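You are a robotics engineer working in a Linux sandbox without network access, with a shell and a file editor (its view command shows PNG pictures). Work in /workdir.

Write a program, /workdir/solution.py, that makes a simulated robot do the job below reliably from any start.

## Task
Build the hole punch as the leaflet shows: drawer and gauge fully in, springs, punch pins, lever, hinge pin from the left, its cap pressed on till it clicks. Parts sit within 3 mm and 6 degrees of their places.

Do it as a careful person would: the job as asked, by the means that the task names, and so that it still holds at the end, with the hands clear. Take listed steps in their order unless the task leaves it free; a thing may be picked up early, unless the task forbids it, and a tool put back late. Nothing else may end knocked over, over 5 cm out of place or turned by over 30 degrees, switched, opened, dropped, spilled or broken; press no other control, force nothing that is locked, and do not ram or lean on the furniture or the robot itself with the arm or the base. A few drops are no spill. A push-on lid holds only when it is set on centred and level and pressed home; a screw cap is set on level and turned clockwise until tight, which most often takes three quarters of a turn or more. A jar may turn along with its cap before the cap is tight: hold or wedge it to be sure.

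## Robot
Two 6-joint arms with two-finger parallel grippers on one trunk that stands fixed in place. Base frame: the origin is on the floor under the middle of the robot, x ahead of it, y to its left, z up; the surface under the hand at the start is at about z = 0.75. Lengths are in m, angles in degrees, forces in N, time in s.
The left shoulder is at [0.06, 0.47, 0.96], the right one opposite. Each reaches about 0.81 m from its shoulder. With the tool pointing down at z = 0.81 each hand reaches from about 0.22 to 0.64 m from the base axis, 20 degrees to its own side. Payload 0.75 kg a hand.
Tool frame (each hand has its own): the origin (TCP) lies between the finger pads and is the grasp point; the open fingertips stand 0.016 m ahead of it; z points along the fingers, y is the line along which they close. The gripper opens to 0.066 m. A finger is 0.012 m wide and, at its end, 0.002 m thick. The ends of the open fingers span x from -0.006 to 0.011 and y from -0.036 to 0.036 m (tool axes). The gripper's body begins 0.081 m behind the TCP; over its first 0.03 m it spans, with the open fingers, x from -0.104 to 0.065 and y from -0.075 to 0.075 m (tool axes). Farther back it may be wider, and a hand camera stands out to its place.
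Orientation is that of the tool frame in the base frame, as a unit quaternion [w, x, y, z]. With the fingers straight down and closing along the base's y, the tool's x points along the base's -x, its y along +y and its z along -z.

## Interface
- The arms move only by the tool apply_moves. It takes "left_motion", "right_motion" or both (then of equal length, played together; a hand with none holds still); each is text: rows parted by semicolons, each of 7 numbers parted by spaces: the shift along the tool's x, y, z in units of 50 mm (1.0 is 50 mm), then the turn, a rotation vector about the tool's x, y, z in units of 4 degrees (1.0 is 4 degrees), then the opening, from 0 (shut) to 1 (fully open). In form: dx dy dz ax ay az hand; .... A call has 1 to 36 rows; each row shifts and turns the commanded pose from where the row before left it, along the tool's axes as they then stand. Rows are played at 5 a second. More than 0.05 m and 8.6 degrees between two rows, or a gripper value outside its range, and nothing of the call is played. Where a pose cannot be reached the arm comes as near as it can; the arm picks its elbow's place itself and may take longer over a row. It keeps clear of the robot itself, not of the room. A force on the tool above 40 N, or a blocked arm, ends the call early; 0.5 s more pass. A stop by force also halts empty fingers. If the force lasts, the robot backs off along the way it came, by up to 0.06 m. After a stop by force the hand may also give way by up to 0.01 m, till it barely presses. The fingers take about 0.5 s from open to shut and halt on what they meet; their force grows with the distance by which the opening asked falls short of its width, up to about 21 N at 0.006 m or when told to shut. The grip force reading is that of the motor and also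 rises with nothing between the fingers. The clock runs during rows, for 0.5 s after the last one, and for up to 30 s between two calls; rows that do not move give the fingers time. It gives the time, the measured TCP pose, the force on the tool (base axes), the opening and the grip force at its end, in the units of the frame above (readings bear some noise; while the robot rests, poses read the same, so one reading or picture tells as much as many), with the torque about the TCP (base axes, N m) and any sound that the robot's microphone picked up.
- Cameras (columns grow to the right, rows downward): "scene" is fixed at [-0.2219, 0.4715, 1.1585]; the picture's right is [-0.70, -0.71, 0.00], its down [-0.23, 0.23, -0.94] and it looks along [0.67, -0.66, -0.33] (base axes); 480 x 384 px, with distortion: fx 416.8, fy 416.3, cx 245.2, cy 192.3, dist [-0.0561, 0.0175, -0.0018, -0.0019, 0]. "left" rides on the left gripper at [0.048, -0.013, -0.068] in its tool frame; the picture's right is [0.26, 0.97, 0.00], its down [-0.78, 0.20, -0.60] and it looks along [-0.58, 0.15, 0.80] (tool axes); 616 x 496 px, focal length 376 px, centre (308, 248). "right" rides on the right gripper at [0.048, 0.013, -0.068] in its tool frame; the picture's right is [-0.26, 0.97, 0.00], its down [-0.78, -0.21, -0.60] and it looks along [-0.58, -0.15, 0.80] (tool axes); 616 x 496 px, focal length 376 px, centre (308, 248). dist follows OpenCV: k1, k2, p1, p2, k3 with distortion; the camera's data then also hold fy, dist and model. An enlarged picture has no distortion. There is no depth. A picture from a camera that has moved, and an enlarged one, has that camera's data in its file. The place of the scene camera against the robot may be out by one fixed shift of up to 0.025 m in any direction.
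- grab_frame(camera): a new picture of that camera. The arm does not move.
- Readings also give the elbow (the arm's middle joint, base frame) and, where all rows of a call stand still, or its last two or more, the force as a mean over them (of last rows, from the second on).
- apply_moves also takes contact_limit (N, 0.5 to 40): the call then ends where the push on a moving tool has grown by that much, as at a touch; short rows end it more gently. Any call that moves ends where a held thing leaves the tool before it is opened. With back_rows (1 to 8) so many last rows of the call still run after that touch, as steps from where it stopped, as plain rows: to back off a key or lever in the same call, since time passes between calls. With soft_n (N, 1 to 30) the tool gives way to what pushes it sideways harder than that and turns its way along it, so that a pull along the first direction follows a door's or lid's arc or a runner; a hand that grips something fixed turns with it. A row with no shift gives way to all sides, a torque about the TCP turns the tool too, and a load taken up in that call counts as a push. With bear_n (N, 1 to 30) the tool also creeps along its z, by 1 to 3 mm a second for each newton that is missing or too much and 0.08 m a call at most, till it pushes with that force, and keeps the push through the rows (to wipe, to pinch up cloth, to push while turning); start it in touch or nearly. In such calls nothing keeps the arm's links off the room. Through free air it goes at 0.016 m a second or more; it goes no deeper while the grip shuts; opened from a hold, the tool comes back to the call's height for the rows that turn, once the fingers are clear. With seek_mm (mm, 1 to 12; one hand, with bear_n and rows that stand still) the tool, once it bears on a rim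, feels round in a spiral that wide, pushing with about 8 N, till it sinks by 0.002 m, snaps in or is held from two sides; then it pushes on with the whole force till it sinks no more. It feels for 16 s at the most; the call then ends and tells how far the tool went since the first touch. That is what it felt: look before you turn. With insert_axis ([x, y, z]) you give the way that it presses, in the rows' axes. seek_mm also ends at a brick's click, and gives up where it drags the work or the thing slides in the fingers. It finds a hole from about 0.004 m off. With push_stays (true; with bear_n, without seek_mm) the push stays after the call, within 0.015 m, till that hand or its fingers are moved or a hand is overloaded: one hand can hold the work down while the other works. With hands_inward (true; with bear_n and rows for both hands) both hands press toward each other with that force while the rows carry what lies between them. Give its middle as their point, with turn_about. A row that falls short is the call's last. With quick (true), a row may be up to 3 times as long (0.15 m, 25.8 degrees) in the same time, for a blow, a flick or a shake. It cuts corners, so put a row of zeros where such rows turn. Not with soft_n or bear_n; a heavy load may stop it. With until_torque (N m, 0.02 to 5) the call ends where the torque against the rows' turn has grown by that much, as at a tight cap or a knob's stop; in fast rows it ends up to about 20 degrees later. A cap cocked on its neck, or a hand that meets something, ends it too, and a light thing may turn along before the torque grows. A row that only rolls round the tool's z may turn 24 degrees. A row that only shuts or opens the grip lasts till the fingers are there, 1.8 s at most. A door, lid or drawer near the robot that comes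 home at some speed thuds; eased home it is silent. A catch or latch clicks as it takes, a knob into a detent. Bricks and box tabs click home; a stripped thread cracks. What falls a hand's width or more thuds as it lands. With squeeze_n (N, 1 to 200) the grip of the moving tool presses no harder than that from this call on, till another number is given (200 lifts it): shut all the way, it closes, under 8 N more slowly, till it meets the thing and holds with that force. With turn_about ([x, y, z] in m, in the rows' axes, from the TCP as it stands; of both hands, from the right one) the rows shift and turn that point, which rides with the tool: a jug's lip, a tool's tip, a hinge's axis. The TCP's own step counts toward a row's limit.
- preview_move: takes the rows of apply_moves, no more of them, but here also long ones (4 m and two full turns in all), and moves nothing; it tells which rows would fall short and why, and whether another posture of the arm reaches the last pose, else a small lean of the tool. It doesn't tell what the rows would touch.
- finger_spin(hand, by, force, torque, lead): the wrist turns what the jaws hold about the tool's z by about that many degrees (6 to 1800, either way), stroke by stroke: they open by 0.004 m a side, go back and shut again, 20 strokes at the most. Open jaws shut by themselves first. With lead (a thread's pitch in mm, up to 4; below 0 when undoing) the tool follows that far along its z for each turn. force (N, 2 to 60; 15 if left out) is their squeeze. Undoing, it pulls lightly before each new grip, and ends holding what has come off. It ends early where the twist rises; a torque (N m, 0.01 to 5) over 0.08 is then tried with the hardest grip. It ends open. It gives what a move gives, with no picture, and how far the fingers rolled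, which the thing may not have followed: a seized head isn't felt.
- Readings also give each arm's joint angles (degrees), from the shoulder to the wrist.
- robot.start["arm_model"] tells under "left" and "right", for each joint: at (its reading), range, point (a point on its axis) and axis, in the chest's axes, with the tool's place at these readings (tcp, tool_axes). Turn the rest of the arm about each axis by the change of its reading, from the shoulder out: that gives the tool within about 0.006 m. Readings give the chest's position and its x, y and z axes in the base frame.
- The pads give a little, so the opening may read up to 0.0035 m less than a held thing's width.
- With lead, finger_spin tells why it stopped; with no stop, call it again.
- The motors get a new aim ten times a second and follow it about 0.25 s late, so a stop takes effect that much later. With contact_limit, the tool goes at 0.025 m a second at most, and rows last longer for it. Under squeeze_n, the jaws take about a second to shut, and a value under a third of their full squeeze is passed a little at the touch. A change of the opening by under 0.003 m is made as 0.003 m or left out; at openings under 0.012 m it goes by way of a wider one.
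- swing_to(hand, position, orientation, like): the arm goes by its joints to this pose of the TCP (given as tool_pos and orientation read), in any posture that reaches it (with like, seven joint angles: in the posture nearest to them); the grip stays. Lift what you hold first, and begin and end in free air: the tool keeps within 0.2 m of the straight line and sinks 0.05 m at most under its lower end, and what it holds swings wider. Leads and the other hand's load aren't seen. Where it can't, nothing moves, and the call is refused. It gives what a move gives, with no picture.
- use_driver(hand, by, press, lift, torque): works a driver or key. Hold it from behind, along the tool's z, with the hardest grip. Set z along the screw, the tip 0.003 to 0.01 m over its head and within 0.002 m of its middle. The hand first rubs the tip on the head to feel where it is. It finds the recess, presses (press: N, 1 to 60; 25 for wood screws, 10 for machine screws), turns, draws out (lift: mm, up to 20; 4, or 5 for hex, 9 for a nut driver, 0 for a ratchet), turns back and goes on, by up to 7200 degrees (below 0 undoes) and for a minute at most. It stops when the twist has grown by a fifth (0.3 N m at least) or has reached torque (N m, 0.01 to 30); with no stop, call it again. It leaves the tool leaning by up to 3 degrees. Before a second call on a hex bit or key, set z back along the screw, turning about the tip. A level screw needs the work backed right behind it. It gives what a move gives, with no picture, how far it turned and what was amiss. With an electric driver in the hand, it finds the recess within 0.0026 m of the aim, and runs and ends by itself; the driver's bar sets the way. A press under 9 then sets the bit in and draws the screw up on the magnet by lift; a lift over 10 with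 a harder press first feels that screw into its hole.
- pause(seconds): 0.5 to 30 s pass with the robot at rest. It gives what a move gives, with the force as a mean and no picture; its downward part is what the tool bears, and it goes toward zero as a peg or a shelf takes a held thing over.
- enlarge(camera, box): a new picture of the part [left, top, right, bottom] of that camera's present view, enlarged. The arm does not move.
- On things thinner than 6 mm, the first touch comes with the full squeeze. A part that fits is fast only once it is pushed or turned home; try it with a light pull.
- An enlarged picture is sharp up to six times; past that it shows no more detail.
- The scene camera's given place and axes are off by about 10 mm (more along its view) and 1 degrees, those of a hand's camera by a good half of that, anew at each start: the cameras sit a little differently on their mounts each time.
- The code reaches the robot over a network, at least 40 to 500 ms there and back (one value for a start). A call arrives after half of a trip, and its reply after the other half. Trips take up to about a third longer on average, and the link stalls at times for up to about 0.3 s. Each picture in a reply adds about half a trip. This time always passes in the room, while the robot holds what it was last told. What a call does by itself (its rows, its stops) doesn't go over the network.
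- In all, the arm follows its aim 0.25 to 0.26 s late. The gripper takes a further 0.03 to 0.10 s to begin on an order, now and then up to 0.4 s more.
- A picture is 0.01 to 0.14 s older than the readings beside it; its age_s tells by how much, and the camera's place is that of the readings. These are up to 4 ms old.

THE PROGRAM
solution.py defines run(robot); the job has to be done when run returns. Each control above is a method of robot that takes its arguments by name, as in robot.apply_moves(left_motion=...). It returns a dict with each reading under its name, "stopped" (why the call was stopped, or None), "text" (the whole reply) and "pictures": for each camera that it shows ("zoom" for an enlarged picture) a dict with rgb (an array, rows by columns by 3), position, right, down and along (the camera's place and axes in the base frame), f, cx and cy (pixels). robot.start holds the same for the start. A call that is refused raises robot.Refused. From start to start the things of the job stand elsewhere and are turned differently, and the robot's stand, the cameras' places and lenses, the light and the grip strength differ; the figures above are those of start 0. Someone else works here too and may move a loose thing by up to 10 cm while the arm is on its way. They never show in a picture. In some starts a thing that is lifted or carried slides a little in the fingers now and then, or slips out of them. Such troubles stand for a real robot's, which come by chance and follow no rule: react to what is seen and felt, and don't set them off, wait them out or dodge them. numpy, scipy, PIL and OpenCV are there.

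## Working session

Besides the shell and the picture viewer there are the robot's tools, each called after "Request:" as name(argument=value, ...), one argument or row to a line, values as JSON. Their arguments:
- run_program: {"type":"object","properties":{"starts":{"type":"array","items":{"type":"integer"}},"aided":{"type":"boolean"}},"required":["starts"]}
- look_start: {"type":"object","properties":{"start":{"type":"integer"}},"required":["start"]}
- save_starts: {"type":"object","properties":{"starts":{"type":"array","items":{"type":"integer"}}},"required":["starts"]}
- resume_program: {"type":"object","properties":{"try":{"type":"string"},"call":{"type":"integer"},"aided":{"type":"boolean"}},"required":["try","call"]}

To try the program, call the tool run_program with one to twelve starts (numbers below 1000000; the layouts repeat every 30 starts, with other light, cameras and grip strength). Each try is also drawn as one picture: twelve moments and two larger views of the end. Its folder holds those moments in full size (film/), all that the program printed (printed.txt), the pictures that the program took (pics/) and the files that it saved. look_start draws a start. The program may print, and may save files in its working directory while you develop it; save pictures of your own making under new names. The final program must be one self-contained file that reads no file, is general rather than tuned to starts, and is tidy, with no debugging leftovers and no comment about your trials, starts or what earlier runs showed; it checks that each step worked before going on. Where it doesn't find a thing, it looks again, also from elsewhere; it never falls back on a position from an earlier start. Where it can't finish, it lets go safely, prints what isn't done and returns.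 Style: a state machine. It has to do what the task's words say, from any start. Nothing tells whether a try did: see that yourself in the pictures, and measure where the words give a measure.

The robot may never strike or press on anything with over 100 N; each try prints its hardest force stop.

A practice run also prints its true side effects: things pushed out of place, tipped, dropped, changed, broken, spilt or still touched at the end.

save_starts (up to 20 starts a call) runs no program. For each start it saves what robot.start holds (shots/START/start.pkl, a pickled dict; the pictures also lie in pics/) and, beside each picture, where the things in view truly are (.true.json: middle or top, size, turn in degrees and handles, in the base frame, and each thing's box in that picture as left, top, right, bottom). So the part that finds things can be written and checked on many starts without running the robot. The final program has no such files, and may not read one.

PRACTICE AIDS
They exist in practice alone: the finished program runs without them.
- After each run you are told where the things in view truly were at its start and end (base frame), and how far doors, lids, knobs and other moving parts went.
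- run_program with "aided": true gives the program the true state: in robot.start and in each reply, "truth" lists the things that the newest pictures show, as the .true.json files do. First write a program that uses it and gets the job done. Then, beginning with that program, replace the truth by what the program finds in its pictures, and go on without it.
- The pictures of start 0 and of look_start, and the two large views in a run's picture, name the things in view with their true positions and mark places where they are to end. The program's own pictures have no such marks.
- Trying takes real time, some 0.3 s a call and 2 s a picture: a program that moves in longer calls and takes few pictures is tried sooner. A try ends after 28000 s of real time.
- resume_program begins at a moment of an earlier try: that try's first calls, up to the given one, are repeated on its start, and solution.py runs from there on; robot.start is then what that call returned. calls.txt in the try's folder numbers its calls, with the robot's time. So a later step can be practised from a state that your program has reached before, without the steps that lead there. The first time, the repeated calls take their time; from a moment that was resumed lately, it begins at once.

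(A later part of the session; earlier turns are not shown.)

```bash
cd /workdir; cat src/f_belief.py src/g_arm.py
```

```text
# ---------------------------------------------------------------- what is known about all poses

class Belief:
    """A Kalman filter over a tree of poses. The root is the parts board, its origin under the punch."""

    def __init__(self):
        self.local, self.parent, self.slot = {}, {}, {}
        self.offsets, self.readings = {}, {}
        self.covariance = np.zeros((0, 0))

    def put(self, name, parent, local, covariance):
        """Enters a pose, or starts it afresh."""
        if name not in self.slot:
            self.slot[name] = slice(len(self.covariance), len(self.covariance) + 6)
            self.covariance = np.pad(self.covariance, (0, 6))
        self.local[name], self.parent[name] = local, parent
        slot = self.slot[name]
        self.covariance[slot], self.covariance[:, slot] = 0, 0
        self.covariance[slot, slot] = covariance

    def put_arm(self, hand, shoulder, joints, mount):
        self.put(f"{hand} shoulder", "stand", shoulder, spread(4, 0.7))
        self.put(f"{hand} joints", f"{hand} shoulder", forward(joints), np.diag((np.array([2, 2, 2, 4, 4, 4]) * DEG) ** 2))
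        self.put(hand, f"{hand} joints", np.eye(4), PLAY)
        self.put(f"{hand} camera", hand, mount, spread([4, 4, 8], 0.7))
        self.offsets[f"{hand} joints"], self.readings[f"{hand} joints"] = np.zeros(6), joints

    def read_joints(self, hand, joints):
        """Follows an arm. What the readings miss fades and grows anew as the joints travel."""
        name, slot = f"{hand} joints", self.slot[hand]
        kept = np.exp(-np.linalg.norm(joints - self.readings[name]) / PLAY_SPAN)
        self.readings[name], self.local[name] = joints, forward(joints + self.offsets[name])
        self.local[hand] = between(np.eye(4), self.local[hand], kept)
        self.covariance[slot] *= kept
        self.covariance[:, slot] *= kept
        self.loosen(hand, PLAY * (1 - kept ** 2))

    def loosen(self, name, covariance):
        self.covariance[self.slot[name], self.slot[name]] += covariance

    def world(self, name):
        return np.eye(4) if name is None else self.world(self.parent[name]) @ self.local[name]

    def joints_for(self, hand, tool):
        """The joint readings at which the tool truly has this pose; takes arrays of poses too."""
        return backward(inverse(self.world(f"{hand} shoulder")) @ tool @ inverse(self.local[hand])) - self.offsets[f"{hand} joints"]

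    def tool_at(self, hand, joints):
        return self.world(f"{hand} shoulder") @ forward(joints + self.offsets[f"{hand} joints"]) @ self.local[hand]

    def _sway(self, name, seen_from):
        """How a pose moves, along its own axes and against another one, with each unknown."""
        sway, back = np.zeros((6, len(self.covariance))), inverse(self.world(name))
        for link, sign in ((name, 1), (seen_from, -1)):
            while link is not None:
                twists = joint_twists(self.readings[link] + self.offsets[link]) if link in self.offsets else np.eye(6)
                sway[:, self.slot[link]] += sign * lever_of(back @ self.world(link)) @ twists
                link = self.parent[link]
        return sway

    def doubt(self, name, seen_from=None):
        sway = self._sway(name, seen_from)
        return sway @ self.covariance @ sway.T

    def correct(self, name, seen_from, place, covariance, prior):
        """Takes in a pose and its covariance that were found, against another pose, from that prior."""
        sway, weight = self._sway(name, seen_from), np.linalg.inv(prior)
        gain = self.covariance @ sway.T @ weight
        relative = inverse(self.world(seen_from)) @ place
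        slack = (np.eye(6) - sway @ gain) @ difference(self.world(name), place)
        for share in (0, 1, 1):
            step = gain @ (difference(self.world(name), self.world(seen_from) @ relative) - share * slack)
            for link, slot in self.slot.items():
                if link in self.offsets:
                    self.offsets[link] = self.offsets[link] + step[slot]
                    self.local[link] = forward(self.readings[link] + self.offsets[link])
                else:
                    self.local[link] = stepped(self.local[link], step[slot])
        self.covariance -= gain @ (prior - covariance) @ gain.T
        self.covariance = (self.covariance + self.covariance.T) / 2

    def assume(self, name, seen_from, place, covariance):
        """Takes in what follows from a touch: the pose is there, within that covariance."""
        prior = self.doubt(name, seen_from) + spread(0.01, 0.01)
        trust = prior @ np.linalg.inv(prior + covariance)
        now = self.world(name)
        self.correct(name, seen_from, stepped(now, trust @ difference(now, place)), prior - trust @ prior, prior)

    def attach(self, name, parent):
        """From now on the pose rides with another one."""
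        change, slot = np.eye(len(self.covariance)), self.slot[name]
        change[slot] = self._sway(name, parent)
        self.local[name], self.parent[name] = inverse(self.world(parent)) @ self.world(name), parent
        self.covariance = change @ self.covariance @ change.T


PLAY, PLAY_SPAN = spread(0.9, 0.25), 30 * DEG


# ---------------------------------------------------------------- moving the arms

FULL_GAP = 0.066
CAMERA_PLACES = {"left": (0.048, -0.013, -0.068), "right": (0.048, 0.013, -0.068)}
STIFFNESS = np.array([70, 230, 200, 10, 50, 10])


def pose_from(position, quaternion):
    return pose(position, Rotation.from_quat(np.roll(quaternion, -1)).as_matrix())


def camera_pose(picture):
    return pose(picture["position"], Rotation.from_matrix(np.c_[picture["right"], picture["down"], picture["along"]]).as_matrix())


class Arm:
    """One arm's readings, and the aim that its rows have built up."""

    def __init__(self, start, hand):
        self.hand = hand
        self.shoulder = pose(np.add(start["chest position"], start["arm_model"][hand]["point"][1]))
        self.misread, self.drag = np.zeros(3), np.ones(6)
        self.read(start)
        self.aim, self.opening = self.joints, self.gap
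        self.mount = pose(CAMERA_PLACES[hand], self.told[:3, :3].T @ camera_pose(start["pictures"][hand])[:3, :3])

    def read(self, reply):
        self.told = pose_from(reply[f"{self.hand}_tool_pos"], reply[f"{self.hand}_orientation"])
        self.joints = backward(inverse(self.shoulder) @ moved(self.told, self.misread))
        self.gap, self.force = reply[f"{self.hand}_finger_gap"], np.array(reply[f"{self.hand}_force"])

    def read_camera(self, picture):
        """A picture tells the pose more finely than the readings, which are brought into line with it."""
        tool = camera_pose(picture) @ inverse(self.mount)
        self.joints = backward(inverse(self.shoulder) @ tool)
        self.misread += 0.4 * np.clip(tool[:3, 3] - self.told[:3, 3] - self.misread, -MM, MM)

    def lead(self, joints):
        sag, friction = sag_and_friction(joints)
        return sag, friction * self.drag

    def resting_aim(self, joints=None):
        joints = self.joints if joints is None else joints
        return joints + self.lead(joints)[0]

    def sliding_aims(self, path):
        """Aims that carry the joints along a path against weight and friction."""
        padded = np.vstack([self.joints, self.joints, path, path[-1]])
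        way = np.tanh((padded[3:] - padded[:-3]) / (0.04 * DEG))
        sag, friction = self.lead(path)
        aims = path + sag + friction * way
        return np.vstack([aims, aims[-1], aims[-1], aims[-1]]), way[-1]

    def learn(self, target, way):
        """Where a free move has ended tells where the robot's aim truly lies, and how strong the friction is."""
        short = target - self.joints
        self.aim = self.aim - 0.35 * short / max(1, np.abs(short).max() / (2 * DEG))
        sliding = np.clip(short, -0.3 * DEG, 0.3 * DEG) * (np.abs(way) > 0.9)
        self.drag = np.clip(self.drag + 0.05 * sliding * way / self.lead(target)[1], 0.6, 1.7)

    def rows(self, aims, openings):
        rows = []
        for aim, opening in zip(aims, openings):
            step = difference(forward(self.aim), forward(aim))
            numbers = np.r_[step[:3] / 0.05, step[3:] / (4 * DEG), np.clip(opening / FULL_GAP, 0, 1)]
            rows.append(" ".join(f"{number:.6f}" for number in numbers))
            self.aim, self.opening = aim, opening
        return ";".join(rows)


def timed(path, pace):
    """Spreads a path of joint angles over rows, easing in and out; pace is a share of the top speed."""
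    tools = forward(path)
    steps = np.array([size_of(difference(a, b)) for a, b in zip(tools, tools[1:])])
    cost = np.maximum((steps / [42, 7]).max(1), np.abs(np.diff(path, axis=0)).max(1) / (9 * DEG)) / pace
    clock = np.r_[0, np.cumsum(cost + 1e-9)]
    count = int(np.ceil(clock[-1])) + 2
    speed = np.minimum(1, np.minimum(np.arange(count) + 1, count - np.arange(count)) / 3 + 0.17)
    times = np.cumsum(speed) / speed.sum() * clock[-1]
    return np.array([np.interp(times, clock, column) for column in path.T]).T


class Mover:
    """Sends rows to the robot and keeps the belief in step with the readings."""

    def __init__(self, robot, belief):
        self.robot, self.belief = robot, belief
        self.arms = {hand: Arm(robot.start, hand) for hand in HANDS}
        self.clicked = False

    def take(self, reply):
        for hand, arm in self.arms.items():
            arm.read(reply)
            self.belief.read_joints(hand, arm.joints)
        return self.listen(reply)

    def listen(self, reply):
        sounds = " ".join(line for line in reply["text"].splitlines() if line.startswith("heard"))
        self.clicked = self.clicked or "snap" in sounds or "click" in sounds
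        return reply

    def anchor(self, hand):
        """Sets the robot's aim outright to where the arm stands, so that the rows count from a known pose."""
        arm = self.arms[hand]
        arm.aim = arm.resting_aim()
        aim = arm.shoulder @ forward(arm.aim)
        try:
            self.take(self.robot.swing_to(hand=hand, position=aim[:3, 3].tolist(),
                                          orientation=np.roll(Rotation.from_matrix(aim[:3, :3]).as_quat(), 1).tolist()))
        except self.robot.Refused:
            pass

    def play(self, aims, openings=None):
        """Plays aims for one or both hands. Gives the reason if the robot stopped short."""
        count = max(len(a) for a in aims.values())
        for first in range(0, count, 36):
            index = np.arange(first, min(count, first + 36))
            motion = {}
            for hand, mine in aims.items():
                opening = np.atleast_1d((openings or {}).get(hand, self.arms[hand].opening))
                motion[f"{hand}_motion"] = self.arms[hand].rows(np.take(mine, index, 0, mode="clip"), np.take(opening, index, mode="clip"))
            reply = self.take(self.robot.apply_moves(**motion))
            reason = reply["stopped"] or next((key for key in reply if "out of reach" in key), None)
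            if reason:
                for hand in aims:
                    self.anchor(hand)
                return reason
        return None

    def follow(self, hand, path, pace=1.0, opening=None, free=True):
        """Moves along a path of joint angles and comes to rest at its end."""
        arm = self.arms[hand]
        path = timed(np.vstack([arm.joints, path]), pace)
        aims, way = arm.sliding_aims(path)
        reason = self.play({hand: np.vstack([aims, arm.resting_aim(path[-1])])}, None if opening is None else {hand: opening})
        if free and not reason:
            arm.learn(path[-1], way)
        return reason

    def line_to(self, hand, tool, start=None):
        """Joint angles along the straight way to a pose of the tool."""
        start = self.belief.world(hand) if start is None else start
        step = difference(start, tool)
        count = int(max(size_of(step)) / 10) + 1
        return self.belief.joints_for(hand, np.array([stepped(start, step * (k + 1) / count) for k in range(count)]))

    def glide(self, hand, tool, pace=0.3, opening=None, free=True):
        return self.follow(hand, self.line_to(hand, tool), pace, opening, free)

    def settle(self, hand, tool, within, point=Grip.PINCH, pace=0.15):
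        """Brings a point of the tool to its place within so many millimetres, as far as the readings tell."""
        for _ in range(3):
            shift, angle = size_of(difference(self.belief.world(hand) @ pose(point), tool @ pose(point)))
            reason = (shift > within or angle > within) and self.glide(hand, tool, pace)
            if reason:
                return reason
        return None

    def set_opening(self, hand, opening, rows=1):
        """Opens or shuts the fingers, over several rows for a gentle touch."""
        arm = self.arms[hand]
        openings = np.linspace(min(arm.opening, arm.gap + 0.006), opening, rows + 1)[1:]
        return self.play({hand: [arm.aim] * (rows + 4)}, {hand: openings})
```

```bash
cd /workdir; cat src/h_scene.py src/i_routes.py
```

```text
# ---------------------------------------------------------------- the things on the board, and looking at them

def other(hand):
    return HANDS[hand == "left"]


def lying_doubt(place, shift_mm, yaw_deg, lift_mm=0.3, tip_deg=0.4):
    """Covariance of the pose of a thing that rests on something level."""
    return spread([shift_mm, shift_mm, lift_mm], [tip_deg, tip_deg, yaw_deg], pose(rotation=place[:3, :3].T))


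class Scene:
    """The things whose places are known, the room they take, and the pictures that keep them up to date."""
    MODEL_ERROR, SIZE_ERROR = spread(0.12, 0.12), 0.25 * MM

    def __init__(self, robot):
        self.robot, self.belief = robot, Belief()
        self.mover = Mover(robot, self.belief)
        self.arms = self.mover.arms
        self.shapes, self.last_seen = {None: BOARD}, {}
        self.lenses = {hand: View(robot.start["pictures"][hand]) for hand in HANDS}
        stand = inverse(pose([0.37, -0.04, 0.762]))
        self.belief.put("stand", None, stand, spread([70, 100, 6], [0.3, 0.3, 4], inverse(stand)))
        for hand, arm in self.arms.items():
            self.belief.put_arm(hand, arm.shoulder, arm.joints, arm.mount)

    def enter(self, name, shape, place, covariance):
        self.shapes[name] = shape
        self.belief.put(name, None, place, covariance)

    def forget(self, name):
        if self.shapes.pop(name, None):
            self.last_seen[name] = self.belief.world(name)[:3, 3]

    def swap(self, a, b):
        """Lets two parts that are alike change names."""
        for table in (self.belief.local, self.belief.parent, self.belief.slot):
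            table[a], table[b] = table[b], table[a]

    def held_by(self, hand):
        return next((name for name in self.shapes if name and self.belief.parent[name] == hand), None)

    def hand_shape(self, hand, gap=None):
        return make_fingers(round((self.arms[hand].gap if gap is None else gap) / MM), True)

    def free_hands(self):
        return [hand for hand in HANDS if not self.held_by(hand)]

    def showing(self, name):
        """Some points on a part where it is not inside another thing."""
        points = apply(self.belief.world(name), self.shapes[name].feelers)
        outside = np.all([shape.distance(apply(inverse(place), points)) > 0.5 * MM for shape, place in self.things([None, name])], 0)
        if self.belief.parent[name] == "base":
            local = apply(inverse(self.belief.world("base")), points)
            outside &= np.abs(local[:, 1]) > 0.057 if SEATS[name].push else True
        points = points[outside] if outside.any() else points
        return points[::len(points) // 60 + 1]

    def faces(self, hand, points):
        """Whether a hand's camera has the points in its picture, and near enough."""
        local = apply(inverse(self.belief.world(f"{hand} camera")), points.mean(0))
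        return 0.03 < local[2] < 0.4 and self.lenses[hand].within(self.lenses[hand].project(local))

    def things(self, but=()):
        return [(shape, self.belief.world(name)) for name, shape in self.shapes.items() if name not in but]

    def picture(self, hand, points=None, margin=0.012):
        """A picture from a hand's camera; enlarged on the points, if there are any."""
        camera, arm = f"{hand} camera", self.arms[hand]
        if points is None:
            picture = self.mover.listen(self.robot.grab_frame(camera=hand))["pictures"][hand]
        else:
            picture = self.mover.listen(self.robot.enlarge(camera=hand, box=self._box(hand, points, margin)))["pictures"]["zoom"]
        arm.read_camera(picture)
        self.belief.read_joints(hand, arm.joints)
        view = View(picture, self.belief.world(camera))
        view.hand, view.wide = hand, points is None
        return view

    def _box(self, hand, points, margin):
        lens = self.lenses[hand]
        local = apply(inverse(self.belief.world(f"{hand} camera")), np.atleast_2d(points))
        pixels, full = lens.project(local), lens.size
        need = np.ptp(pixels, axis=0) + 2 * margin * lens.f / max(local[:, 2].min(), 0.05)
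        size = full * np.clip((need / full).max(), 1 / 5, 0.98)
        corner = np.clip((pixels.min(0) + pixels.max(0) - size) / 2, 0, full - size)
        return [int(round(number)) for number in np.r_[corner, corner + size]]

    def shows(self, hand, cameras, points):
        """How well each camera pose shows each point, past the open fingers."""
        view = self.lenses[hand]
        view.camera, view.hands = self.belief.local[f"{hand} camera"], [(make_fingers(66), np.eye(4), 0)]
        free = cv2.erode(1 - Evidence.cover(view), np.ones((41, 41), np.uint8), borderValue=0)
        local = np.einsum("kni,kij->knj", points - cameras[:, None, :3, 3], cameras[:, :3, :3])
        column, row = np.moveaxis(np.clip(view.project(local), 0, view.size - 1).astype(int), -1, 0)
        return free[row, column] * np.clip((0.5 - np.linalg.norm(local, axis=2)) / 0.2, 0, 1)

    def stage(self, view):
        """Gives a new view the present poses of its camera and of the hands."""
        hand, world = view.hand, self.belief.world
        view.camera = world(f"{hand} camera")
        gap = self.arms[hand].gap + 0.002 * (self.held_by(hand) is not None)
        view.hands = [(make_fingers(round(gap / MM, 1)), world(hand), 0.7 * MM), (self.hand_shape(other(hand)), world(other(hand)), 1.5 * MM)]

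    def screen(self, view, but):
        view.screens = view.hands + [(shape, place, 0.0) for shape, place in self.things(but)]

    def _surprise(self, view, name):
        """Which pose may be much farther off than thought, by how much, and where to start looking for it."""
        place = self.belief.world(name)
        if name is None:
            return view.hand, spread(4, 1.2), []
        if self.belief.parent[name] in HANDS:
            pinch = inverse(self.belief.local[name]) @ pose(Grip.PINCH)
            swings = [place @ pinch @ pose(rotation=turn(Y * angle * DEG)) @ inverse(pinch) for angle in (8, -8, 16, -16, 25, -25)]
            return name, spread([3, 0.4, 3], [1.5, 8, 1.5], pinch), swings
        if self.belief.parent[name] == "base":
            middle = pose(apply(inverse(place), self.showing(name).mean(0)))
            return name, spread(3.5, 6, middle), [moved(place, 0.006 * way) for way in (X, -X, Y, -Y, Z)]
        shifts = [moved(place, 0.008 * np.array([np.cos(angle), np.sin(angle), 0])) for angle in np.arange(6) * 60 * DEG]
        return name, lying_doubt(place, 5, 5, *((0.01, 0.01) if name == "base" else (1.5, 4))), shifts

    def _model_error(self, view, name):
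        """A part's size is known too roughly to tell its distance well."""
        if name not in SEATS:
            return self.MODEL_ERROR
        shape = self.shapes[name]
        sight = np.r_[apply(inverse(self.belief.world(name)), view.camera[:3, 3]) - shape.middle, 0, 0, 0]
        return self.MODEL_ERROR + np.outer(sight, sight) * (self.SIZE_ERROR / min(2 * shape.radius, 0.04)) ** 2

    def measure(self, view, name):
        """Fits a thing in a new view and, if enough of its edges are there, takes that into the belief."""
        belief, camera = self.belief, f"{view.hand} camera"
        self.stage(view)
        self.screen(view, [name])
        sights, guess = [(view, self.shapes[name])], belief.world(name)
        error = self._model_error(view, name)
        prior = belief.doubt(name, camera) + error
        fit = fit_shape(sights, guess, prior)
        if fit.support < 0.8 and fit.count > 25 and (name or view.wide):
            link, looser, starts = self._surprise(view, name)
            belief.loosen(link, looser)
            wide_prior = belief.doubt(name, camera) + error
            rival = fit_shape(sights, guess, wide_prior)
            for start in starts if max(fit.support, rival.support) < 0.58 and fit.count > 80 else []:
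                rival = max(rival, fit_shape(sights, guess, wide_prior, start, wide_prior / 4), key=lambda it: it.support * (it.count > 60))
            if rival.support > max(fit.support + 0.07 + 12 / fit.count, 0.5) and rival.count > 0.7 * fit.count:
                fit, prior = rival, wide_prior
            else:
                belief.loosen(link, -looser)
        fit.taken = fit.support > 0.4 and fit.count > 15
        if fit.taken:
            belief.correct(name, camera, fit.pose, fit.covariance, prior)
            self.stage(view)
        return fit

    def prefers(self, view, name, place):
        """Takes another pose for a part if the view speaks clearly for it."""
        self.screen(view, [name])
        old, new = (fit_shape([(view, self.shapes[name])], it, lying_doubt(it, 1.5, 2)) for it in (self.belief.world(name), place))
        if new.support < old.support + 0.04:
            return False
        self.belief.put(name, None, new.pose, lying_doubt(new.pose, 1, 2))
        return True

    def look(self, hand, names=(), points=None, margin=0.012):
        """Takes a picture and measures the board, the punch's base and the named things in it."""
        view = self.picture(hand, points, margin)
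        view.fits = {name: self.measure(view, name) for name in dict.fromkeys((None, "base", *names)) if name in self.shapes}
        return view

    def find_board(self, hand):
        """Searches a picture for the board with the base on it."""
        view, camera = self.picture(hand), f"{hand} camera"
        self.stage(view)
        view.screens = view.hands
        shape = Shape().add(BOARD).add(BASE).finish(1.0)
        core = Shape().box((-75, 75), (-85, 85), (0, 1)).add(BASE).finish(1.0)
        prior = self.belief.doubt(None, camera) + self.MODEL_ERROR
        region = [(-span, span) for span in np.minimum(2.5 * np.sqrt(np.diag(prior)[:2]), 0.2)]
        starts = search([Evidence(view, [], 4)], core, [np.eye(4)], np.arange(-15, 16, 5), region, 4 * MM, 5)
        fits = [fit_shape([(view, core)], np.eye(4), prior, start, spread(6, 3)) for _, start in starts]
        fit = max(fits, key=lambda fit: fit.support * min(fit.count, 300))
        fit = fit_shape([(view, shape)], np.eye(4), prior, fit.pose, fit.covariance * 9)
        if fit.support < 0.35 or fit.count < 100:
            return False
        self.belief.correct(None, camera, fit.pose, fit.covariance, prior)
        if "base" not in self.shapes:
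            self.enter("base", BASE, np.eye(4), lying_doubt(np.eye(4), 1.5, 1.0, 0.1, 0.05))
        return True

    def find_fingers(self, hand):
        """Finds how the camera sits on its hand, from the fingers at several openings."""
        sights = []
        for opening in (0.02, 0.04, FULL_GAP):
            self.mover.set_opening(hand, opening)
            sights.append((self.picture(hand), make_fingers(round(self.arms[hand].gap / MM, 1))))
        camera = f"{hand} camera"
        for view, _ in sights:
            view.camera = self.belief.world(camera)
        guess, prior = self.belief.world(hand), self.belief.doubt(hand, camera) + spread(0.1, 0.1)
        fit = fit_fingers(sights, guess, prior)
        if fit.support > 0.5:
            self.belief.correct(hand, camera, fit.pose, fit.covariance, prior)
        return fit.support > 0.5

    def clearance(self, hand, tool, gap=None, load=None, but=(), within=0.03):
        """Least distance of a hand, and of a load given as shape and pose in the tool, from everything else."""
        bodies = [(self.hand_shape(hand, gap), tool)] + ([(load[0], tool @ load[1])] if load else [])
        things = self.things((*but, self.held_by(hand) or "")) + [(LEAFLET, np.eye(4)), (TABLE, np.eye(4))]
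        gaps = [shape.gap_to(body, inverse(place) @ where, within) for shape, place in things for body, where in bodies]
        return min(gaps)

    def arm_clearance(self, hand, joints, other_joints=None):
        """Least distance from the other arm, were this one to stand at these joint angles."""
        other_joints = self.arms[other(hand)].joints if other_joints is None else other_joints
        limbs = []
        for name, angles in ((hand, joints), (other(hand), other_joints)):
            elbow, wrist, tool = chain(angles)
            limbs.append(apply(self.arms[name].shoulder, np.vstack([np.linspace(elbow, wrist, 7), apply(tool, [[0, 0, -0.15]])])))
        links = np.linalg.norm(limbs[0][:, None] - limbs[1], axis=2).min() - 0.11
        relative = inverse(self.belief.tool_at(hand, joints)) @ self.belief.tool_at(other(hand), other_joints)
        return min(links, self.hand_shape(hand).gap_to(self.hand_shape(other(hand)), relative, 0.05))


# ---------------------------------------------------------------- ways through the room

DOWN = np.diag([-1.0, 1.0, -1.0])


class Trouble(Exception):
    """A step did not go as planned."""


def facing(yaw, lean):
    """The tool's axes when it points down, leaning by some degrees, with its camera looking toward the yaw."""
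    return turn(Z * yaw * DEG) @ turn(Y * -lean * DEG) @ DOWN


class Router:
    """Finds viewpoints and free ways, and goes along them."""

    def __init__(self, scene):
        self.scene, self.belief, self.mover = scene, scene.belief, scene.mover

    def load(self, hand):
        name = self.scene.held_by(hand)
        return name and (self.scene.shapes[name], self.belief.local[name])

    def reachable(self, hand, tool, margin=4):
        return joint_margin(self.belief.joints_for(hand, tool)) > margin

    def _above(self, hand, tool, height):
        """The pose so much higher, drawn in toward the shoulder where the arm would be stretched out."""
        inward = unit((self.belief.world(f"{hand} shoulder") - tool)[:3, 3] * (X + Y))
        tops = np.array([moved(tool, height * (Z + inward * share)) for share in np.linspace(0, 1, 11)])
        bends = self.belief.joints_for(hand, tops)[:, 2]
        return tops[np.argmax(np.minimum(bends, min(45 * DEG, self.belief.joints_for(hand, tool)[2] - DEG)))]

    def way_to(self, hand, goal, margin, gap=None):
        """The lowest way that goes up, across and down and keeps the margin; None if there is none."""
        start, load = self.belief.world(hand), self.load(hand)
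        floor = max(start[2, 3], goal[2, 3])
        for rise in (0, 0.02, 0.045, 0.075, 0.11, 0.15):
            level = max(floor, min(start[2, 3], goal[2, 3]) + rise)
            tops = [self._above(hand, end, level - end[2, 3]) if rise else end for end in (start, goal)]
            first, last = (self.belief.joints_for(hand, top) for top in tops)
            across = np.linspace(first, last, int(np.abs(last - first).max() / (2.5 * DEG)) + 2)
            path = np.vstack([self.mover.line_to(hand, tops[0]), across, self.mover.line_to(hand, goal, tops[1])])
            if joint_margin(path[1:]).min() > min(0, joint_margin(path[0])) and self._free(hand, path, across, margin, gap, load):
                return path
        return None

    def _free(self, hand, path, across, margin, gap, load):
        def room(joints):
            return self.scene.clearance(hand, self.belief.tool_at(hand, joints), gap, load, within=margin + MM)

        ends = min(room(path[0]), room(path[-1]), margin) - MM
        arm_ends = min(self.scene.arm_clearance(hand, path[0]), max(self.scene.arm_clearance(hand, path[-1]), 0.015), 0.035) - 3 * MM
        return (all(room(joints) > margin for joints in across[1:-1]) and all(room(joints) > ends for joints in path[::2])
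                and all(self.scene.arm_clearance(hand, joints) > arm_ends for joints in path[::2]))

    def travel(self, hand, goal, opening=None):
        """Takes the tool to a pose in free air; the other arm makes way if it has to."""
        gap = max(self.scene.arms[hand].gap, opening or 0)
        crowded = self.scene.arm_clearance(hand, self.belief.joints_for(hand, goal)) < 0.015
        for margin, make_way in ((0.015, crowded), (0.015, True), (0.006, False)):
            if make_way and not self.scene.held_by(other(hand)):
                self.park(other(hand))
            path = self.way_to(hand, goal, margin, gap)
            if path is not None:
                reason = self.mover.follow(hand, path, 0.5 if self.scene.held_by(hand) else 0.9, opening)
                if reason:
                    raise Trouble(f"the {hand} hand was stopped on its way: {reason}")
                return
        raise Trouble(f"there is no free way for the {hand} hand")

    def lift(self, hand):
        """Raises a hand that is down among the things."""
        tool = self.belief.world(hand)
        if self.scene.clearance(hand, tool, load=self.load(hand)) < 0.025 or tool[2, 3] < 0.06:
            self.mover.glide(hand, self._above(hand, tool, 0.035), free=False)

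    def park(self, hand):
        """Takes an arm to its own side, high over the table."""
        side = 1 if hand == "left" else -1
        goal = self.belief.world("stand") @ pose([0.32, side * 0.40, 1.02], facing(-side * 15, 0))
        if size_of(difference(self.belief.world(hand), goal))[0] > 30:
            ways = (self.way_to(hand, goal, margin) for margin in (0.015, 0.003))
            path = next((way for way in ways if way is not None), None)
            if path is None:
                path = self.belief.joints_for(hand, np.array([self._above(hand, self.belief.world(hand), 0.08), goal]))
            self.mover.follow(hand, path, 0.9)

    def viewpoints(self, hand, target, dislike, distances, spots=((0, -0.2),), leans=range(-30, 31, 10)):
        """Reachable tool poses whose camera sees the target, best first; dislike rates the lines of view in degrees."""
        mount = self.belief.local[f"{hand} camera"]
        axes = np.array([facing(yaw, lean) for yaw in range(-180, 180, 15) for lean in leans])
        tools, costs = [], []
        for (rank, distance), (place, spot) in itertools.product(enumerate(distances), enumerate(spots)):
            ray = mount[:3, :3] @ unit([*spot, 1])
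            tool = np.tile(np.eye(4), (len(axes), 1, 1))
            tool[:, :3, :3], tool[:, :3, 3] = axes, target - axes @ (mount[:3, 3] + ray * distance)
            tools.append(tool)
            costs.append(dislike(axes @ ray) + 4 * rank + place)
        tools, costs = np.concatenate(tools), np.concatenate(costs)
        joints = self.belief.joints_for(hand, tools)
        costs += np.abs(joints - self.scene.arms[hand].joints).sum(1) / DEG / 25 + np.abs(joints[:, 3]) / DEG / 10
        order = np.argsort(costs)
        order = order[joint_margin(joints[order]) > 8]
        return tools[order], joints[order], costs[order]

    def view_from_above(self, hand, target, sight=-Z, distances=(0.26, 0.3, 0.34)):
        """Takes a camera over a point; False if it cannot get there."""
        tools, angles, _ = self.viewpoints(hand, target, lambda rays: angle_between(rays, sight), distances)
        for tool, joints in zip(tools[:60], angles):
            if tool[2, 3] > 0.125 and self.scene.clearance(hand, tool, FULL_GAP) > 0.025:
                if self.scene.arm_clearance(hand, joints) < 0.045:
                    self.park(other(hand))
                self.travel(hand, tool, FULL_GAP)
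                return True
        return False

    def watch(self, hand, points, across, partner_poses, but=()):
        """Takes a camera to where it sees the points, looking across a direction; False if it cannot."""
        scene, partner, arm = self.scene, other(hand), self.scene.arms[hand]
        target, mount = points.mean(0), self.belief.local[f"{hand} camera"]
        partner_joints = [self.belief.joints_for(partner, tool) for tool in partner_poses]
        screens = scene.things(but) + [(scene.hand_shape(partner), tool) for tool in partner_poses]

        def dislike(rays):
            return np.maximum(0, np.abs(angle_between(rays, across) - 90) - 25) / 2

        def hidden(tool):
            eye = (tool @ mount)[:3, 3]
            return np.any([shape.hides(apply(inverse(place), eye), apply(inverse(place), points)) for shape, place in screens], 0).mean()

        spots = ((0, -0.2), (0, -0.38), (-0.35, -0.35), (0.35, -0.35))
        tools, angles, costs = self.viewpoints(hand, target, dislike, (0.19, 0.23, 0.27, 0.32), spots, range(-20, 51, 10))
        here = self.belief.world(hand)
        if arm.opening == FULL_GAP and not self.load(hand):
            sight = target - (here @ mount)[:3, 3]
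            tools, angles = np.concatenate([[here], tools]), np.vstack([arm.joints, angles])
            costs = np.r_[dislike(sight) + (np.linalg.norm(sight) - 0.19) * 100, costs]
        costs = costs + 60 * (1 - scene.shows(hand, tools @ mount, points).mean(1)) + 100 * (tools[:, 2, 3] < 0.06)
        queue = [(cost, k, False) for k, cost in enumerate(costs) if cost < 90]
        heapq.heapify(queue)
        while queue:
            cost, k, rated = heapq.heappop(queue)
            if not rated:
                heapq.heappush(queue, (cost + 50 * hidden(tools[k]), k, True))
            elif all(scene.arm_clearance(hand, angles[k], joints) > 0.04 for joints in partner_joints):
                if np.array_equal(tools[k], here):
                    return True
                path = self.way_to(hand, tools[k], 0.015, FULL_GAP) if scene.clearance(hand, tools[k], FULL_GAP) > 0.022 else None
                if path is not None:
                    return not self.mover.follow(hand, path, 0.9, FULL_GAP)
        return False
```

```bash
cd /workdir; cat src/j_finder.py src/k_plans.py
```

```text
# ---------------------------------------------------------------- finding the parts

LEFT_SIDE, RIGHT_SIDE = ((-0.17, 0.15), (0.05, 0.42)), ((-0.17, 0.15), (-0.42, -0.02))
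EVERYWHERE = ((-0.19, 0.17), (-0.43, 0.43))


def around(point, reach):
    return tuple((c - reach, c + reach) for c in point[:2])


def overhanging(kind):
    """A long part with one end on the table and its middle on the board's edge, or all on the table."""
    poses = [turned_about(kind.rests[0], np.zeros(3), turn(Y * pitch * DEG)) for pitch in (-12, -7, 7, 12, 0)]
    return [moved(place, Z * (-0.012 - apply(place, kind.shape.corners)[:, 2].min())) for place in poses]


def leaning(kind):
    """A pin that has tipped against something."""
    return [turned_about(kind.rests[0], np.zeros(3), turn(Y * tip * DEG)) for tip in (20, 35, 50, 65)]


def haunts(kind, region):
    """Ways of resting and regions in which to search for a part, the likeliest first."""
    holders = {LEVER: at(98.7, 274.7, 19), HINGE_PIN: at(59.5, -209.6, 12.3, -90), CAP: at(115, -270, 12, 90)}
    if kind in holders:
        yield [moved(holders[kind], -holders[kind][:3, 3] * (X + Y))], around(holders[kind][:3, 3], 0.012), (-4, 0, 4)
    yaws = range(0, 360, 4 if kind.long else 12)
    upright = [rest for rest in kind.rests if kind.axis is not None and abs(rest[2, :3] @ kind.axis) > 0.99]
    lying = [rest for rest in kind.rests if not any(rest is it for it in upright)]
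    yield (upright[:1], region, [0]) if kind.rests[0] is (upright or [None])[0] else (lying[:1], region, yaws)
    if kind in (DRAWER, GAUGE):
        (front, back), (right, left) = region
        for strip in (((front, -0.09), (right, left)), ((front, back), (0.315, left)), ((front, back), (right, -0.315))):
            yield overhanging(kind), strip, yaws
    yield lying + (leaning(kind) if kind is PIN else []), region, yaws
    yield upright, region, [0]
    plate = [(max(low, -0.06), min(high, 0.06)) for low, high in region]
    yield [moved(rest, Z * 0.02) for rest in kind.rests[:2]], plate, yaws


class Finder:
    """Surveys the board from above and searches the pictures for parts."""

    def __init__(self, scene, router):
        self.scene, self.belief, self.router = scene, scene.belief, router

    def calibrate(self, hand):
        """Finds the fingers and the board with one hand's camera, from other places if need be."""
        side = 1 if hand == "left" else -1
        fingers = board = False
        for x, y, distance in ((0, 0, 0.33), (0, 0.07, 0.36), (-0.04, -0.05, 0.36), (0.05, 0.03, 0.3)):
            if self.router.view_from_above(hand, np.array([x, side * y, 0]), (0.2, -side * 0.35, -1), (distance, distance + 0.04)):
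                fingers = fingers or self.scene.find_fingers(hand)
                board = fingers and self.scene.find_board(hand)
            if board:
                return
        raise Trouble(f"the {hand} camera does not find the board")

    def survey(self, region, most=6, views=(), enough=0.06):
        """Takes pictures from above until each spot of the region has been seen about twice."""
        views = list(views)
        cells = np.array(list(itertools.product(*(np.arange(low, high, 0.02) for low, high in region), [0.03])))
        spots = np.array(list(itertools.product(*(np.arange(low - 0.06, high + 0.06, 0.05) for low, high in region), [0.175, 0.21])))
        axes = [facing(yaw, lean) for yaw in range(-180, 180, 30) for lean in (-25, -10, 5)]
        tools = np.array([pose(spot, rotation) for spot in spots[np.abs(spots[:, 1]) < 0.36] for rotation in axes])
        options = {}
        near = [hand for hand, there in zip(HANDS, (region[1][1] > 0.04, region[1][0] < -0.04)) if there]
        for hand in [hand for hand in self.scene.free_hands() if hand in near] or self.scene.free_hands():
            mine = tools[joint_margin(self.belief.joints_for(hand, tools)) > 10]
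            options[hand] = mine, self.scene.shows(hand, mine @ self.belief.local[f"{hand} camera"], cells)
        for _ in range(most):
            need = 0.2 ** sum((self.scene.shows(view.hand, view.camera[None], cells)[0] for view in views), np.zeros(len(cells)))
            if need.mean() < enough:
                break
            choices = []
            for hand, (mine, shown) in options.items():
                effort = np.abs(self.belief.joints_for(hand, mine) - self.scene.arms[hand].joints).sum(1)
                worth = shown @ need * (1 - 0.03 * effort)
                choices += [(worth[k], hand, mine[k]) for k in np.argsort(-worth)[:40]]
            for _, hand, tool in sorted(choices, key=lambda choice: -choice[0]):
                if self.scene.clearance(hand, tool, FULL_GAP) > 0.025:
                    self.router.travel(hand, tool, FULL_GAP)
                    views.append(self.scene.look(hand))
                    break
        return views

    def _candidates(self, kind, views, places):
        known = self.scene.things()
        for view in views:
            self.scene.screen(view, [])
        rough, exact = ([Evidence(view, known, slack) for view in views] for slack in (3 if kind.long else 2, 1))
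        for rests, region, yaws in places:
            found = []
            for _, start in search(rough, kind.shape, rests, yaws, region, (3 if kind.long else 1.5) * MM):
                level = abs(start[2, :3]).max() > 0.999
                doubt = lying_doubt(start, 3, 4, *((0.7, 1.5) if level else (3, 6)))
                fit = fit_shape([(view, kind.shape) for view in views], start, doubt)
                centre = apply(fit.pose, kind.centre)
                free = all(shape.distance(apply(inverse(place), [centre]))[0] > 1.5 * MM for shape, place in known[1:])
                fit.score = sum(evidence.scores(kind.shape, fit.pose, np.zeros((1, 3)))[0] for evidence in exact)
                found += [fit] * int(free and fit.support > 0.5)
            yield found

    def find(self, name, kind, views, region):
        """Searches the views for one more part of a kind and enters it under that name."""
        best = None
        for found in self._candidates(kind, views, haunts(kind, region)):
            best = max(found + [best] * (best is not None), key=lambda fit: fit.score, default=None)
            if best is not None and best.score > 0.6:
                break
        if best is None or best.score < 0.3:
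            return False
        place = kind.levelled(best.pose)
        level = abs(place[2, :3]).max() > 0.9995
        self.scene.enter(name, kind.shape, place, lying_doubt(place, 2, 2, *((0.4, 0.6) if level else (1.5, 3))))
        return True

    def find_again(self, name, kind):
        """Looks for a thing round where it was, then over the whole board."""
        near, views = self.scene.last_seen.get(name), []
        for region, most in [(around(near, 0.13), 3)] * (near is not None) + [(LEFT_SIDE, 4), (RIGHT_SIDE, 4), (EVERYWHERE, 4)]:
            region = tuple((max(a[0], b[0]), min(a[1], b[1])) for a, b in zip(region, EVERYWHERE))
            views = self.survey(region, most, views)
            if self.find(name, kind, views, region):
                return
        raise Trouble(f"the {name} is nowhere to be seen")

    def confirm_base(self):
        """Looks whether the base still stands where it is thought to, and searches for it if not."""
        scene, place = self.scene, self.belief.world("base")
        self.belief.loosen("base", lying_doubt(place, 2, 1.5, 0.01, 0.01))
        for hand in scene.free_hands():
            if self.router.view_from_above(hand, place[:3, 3], distances=(0.3, 0.34, 0.38)):
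                fits = scene.look(hand).fits
                self.router.park(hand)
                if fits["base"].support > 0.55:
                    return
        region = around(place[:3, 3], 0.13)
        views = self.survey(region, 3)
        scene.forget("base")
        if not self.find("base", PUNCH, views, region):
            scene.shapes["base"] = BASE
            raise Trouble("the base is nowhere to be seen")
        self.belief.loosen("base", lying_doubt(self.belief.world("base"), 1, 1, 0.01, 0.01))


# ---------------------------------------------------------------- choosing hand and grip

HOVER, STAND_OFF = 0.04, 0.012


class Plan:
    """Which hand takes a part, how it holds it, and how the part is spun about its axis at each end."""

    def __init__(self, hand, grip, lean, cost):
        self.hand, self.grip, self.lean, self.cost = hand, grip, lean, cost
        self.hold = grip.tool(lean)
        self.pick_spin = self.place_spin = self.opening = self.release = None


class Planner:
    """Weighs grips for reach and room, at the pick and at the goal."""

    def __init__(self, scene):
        self.scene, self.belief = scene, scene.belief

    def _options(self, plan, name, kind, poses, gaps, picking):
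        """The cheapest spin, with the widest opening, at which the hand fits at all the part's poses."""
        spins = kind.spins()
        tools = np.array([[place @ spin @ plan.hold for place in poses] for spin in spins])
        joints = self.belief.joints_for(plan.hand, tools)
        margin = joint_margin(joints).min(1)
        stretch = np.maximum(0, 60 - joints[..., 2].min(1) / DEG)
        costs = 60 / np.maximum(margin, 1) + np.abs(joints[..., 3]).max(1) / DEG / 30 + stretch ** 2 / 25
        slant = np.abs(tools[:, 0, 2, 1])
        usable = (margin > 4) & (tools[:, 0, 2, 2] < (-0.48 if plan.grip.width else -0.1)) & (slant < (0.2 if picking else 0.05))
        best = None
        for k in sorted(np.flatnonzero(usable), key=lambda k: costs[k] + 30 * slant[k]):
            if best is not None and costs[k] > best[0]:
                break
            for rank, gap in enumerate(gaps):
                room = min(self.scene.clearance(plan.hand, moved(tool, Z * 2 * MM * picking), gap, but=[name], within=0.008)
                           for tool in tools[k])
                if room > 0.3 * MM:
                    cost = costs[k] + 30 * slant[k] + 3 * rank + (0.008 - room) / MM + 25 * (room < 1.5 * MM)
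                    best = (cost, spins[k], gap) if best is None or cost < best[0] else best
                    break
        return best

    def plans(self, name, kind, source, goals, fitting):
        """All plans that take a part from a pose through the goal poses, the best first."""
        found = []
        for hand, grip in itertools.product(HANDS, kind.grips):
            for rank, lean in enumerate(grip.leans if grip.for_fitting or not fitting else ()):
                plan = Plan(hand, grip, lean, grip.cost + 2.5 * rank)
                pick = self._options(plan, name, kind, [source, moved(source, Z * HOVER)], grip.width + np.array([0.016, 0.009]), True)
                place = pick and self._options(plan, name, kind, goals, grip.width + np.array([0.008, 0.005]), not fitting)
                if place:
                    plan.cost += pick[0] + place[0]
                    (plan.pick_spin, plan.opening), (plan.place_spin, plan.release) = pick[1:], place[1:]
                    found.append(plan)
        return sorted(found, key=lambda plan: plan.cost)

    def to_seat(self, name, source):
        seat, base = SEATS[name], self.belief.world("base")
        goals = [base @ seat.short(distance) for distance in (seat.let_go, seat.mouths[0] + STAND_OFF)]
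        return self.plans(name, seat.kind, source, goals, True)

    def to_push(self, name, hands):
        """The best plan for shut fingertips that follow a part into its seat."""
        seat, found = SEATS[name], []
        start = seat.misfit(self.belief.local[name], seat.push.point)[0] + STAND_OFF
        way = [self.belief.world("base") @ seat.short(distance) for distance in np.linspace(0, start, 5)]
        for hand, (rank, lean) in itertools.product(hands, enumerate(seat.push.leans)):
            plan = Plan(hand, seat.push, lean, 4 * rank)
            place = self._options(plan, name, seat.kind, way, [0.0], False)
            if place:
                plan.cost, plan.place_spin = plan.cost + place[0], place[1]
                found.append(plan)
        return min(found, key=lambda plan: plan.cost, default=None)

    def free_spots(self, name):
        """Poses in which a part can lie on the board, well away from other things."""
        kind, things = SEATS[name].kind, self.scene.things([None, name])
        for yaw, x, y in itertools.product(range(0, 360, 30), (-0.1, -0.07, -0.03, 0.02), np.arange(-0.24, 0.25, 0.03)):
            spot = pose([x, y, 0], turn(Z * yaw * DEG)) @ kind.rests[0]
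            corners = apply(spot, kind.shape.corners)
            on_board = corners[:, 0].min() > -0.115 and np.abs(corners[:, 1]).max() < 0.34
            on_mat = ((np.abs(corners[:, 0]) < 0.08) & (np.abs(corners[:, 1]) < 0.09)).any()
            if on_board and not on_mat and BOARD.gap_to(kind.shape, moved(spot, Z * 0.004), 0.004) > 0.002:
                room = min(shape.gap_to(kind.shape, inverse(place) @ spot) for shape, place in things)
                if room > 0.015:
                    yield spot, room

    def stopover(self, name):
        """A free spot on the board from which the part can be taken to its seat, and the plan to get it there."""
        kind, source, choices = SEATS[name].kind, self.belief.world(name), []
        if not self.plans(name, kind, source, [source], False):
            return None
        for spot, room in self.free_spots(name):
            ease = max(joint_margin(self.belief.joints_for(hand, spot @ kind.grips[0].tool(20))) for hand in HANDS)
            if ease > 6:
                choices.append((np.linalg.norm(spot[:2, 3] - self.belief.world("stand")[:2, 3]) - room - min(ease, 25) / 500, spot))
        found = []
        for count, (_, spot) in enumerate(sorted(choices, key=lambda choice: choice[0])):
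            if count > (60 if found else 400):
                break
            first = self.plans(name, kind, source, [spot, moved(spot, Z * HOVER)], False)
            second = first and self.to_seat(name, spot)
            if second:
                found.append((first[0].cost + second[0].cost, spot, first[0]))
        return min(found, key=lambda entry: entry[0])[1:] if found else None

    def resting_spot(self, name, plan):
        """A near spot where a held part can be laid down, and taken up again for its seat."""
        here, kind = self.belief.world(name), SEATS[name].kind
        spots = sorted((spot for spot, _ in self.free_spots(name)), key=lambda spot: size_of(difference(here, spot)) @ np.ones(2))
        for choosy, spot in itertools.product((True, False), spots):
            place = self._options(plan, name, kind, [spot, moved(spot, Z * HOVER)], plan.grip.width + np.array([0.008, 0.005]), True)
            if place and (not choosy or self.to_seat(name, spot)):
                _, plan.place_spin, plan.release = place
                return spot
        raise Trouble(f"there is no room to lay the {name} down")
```

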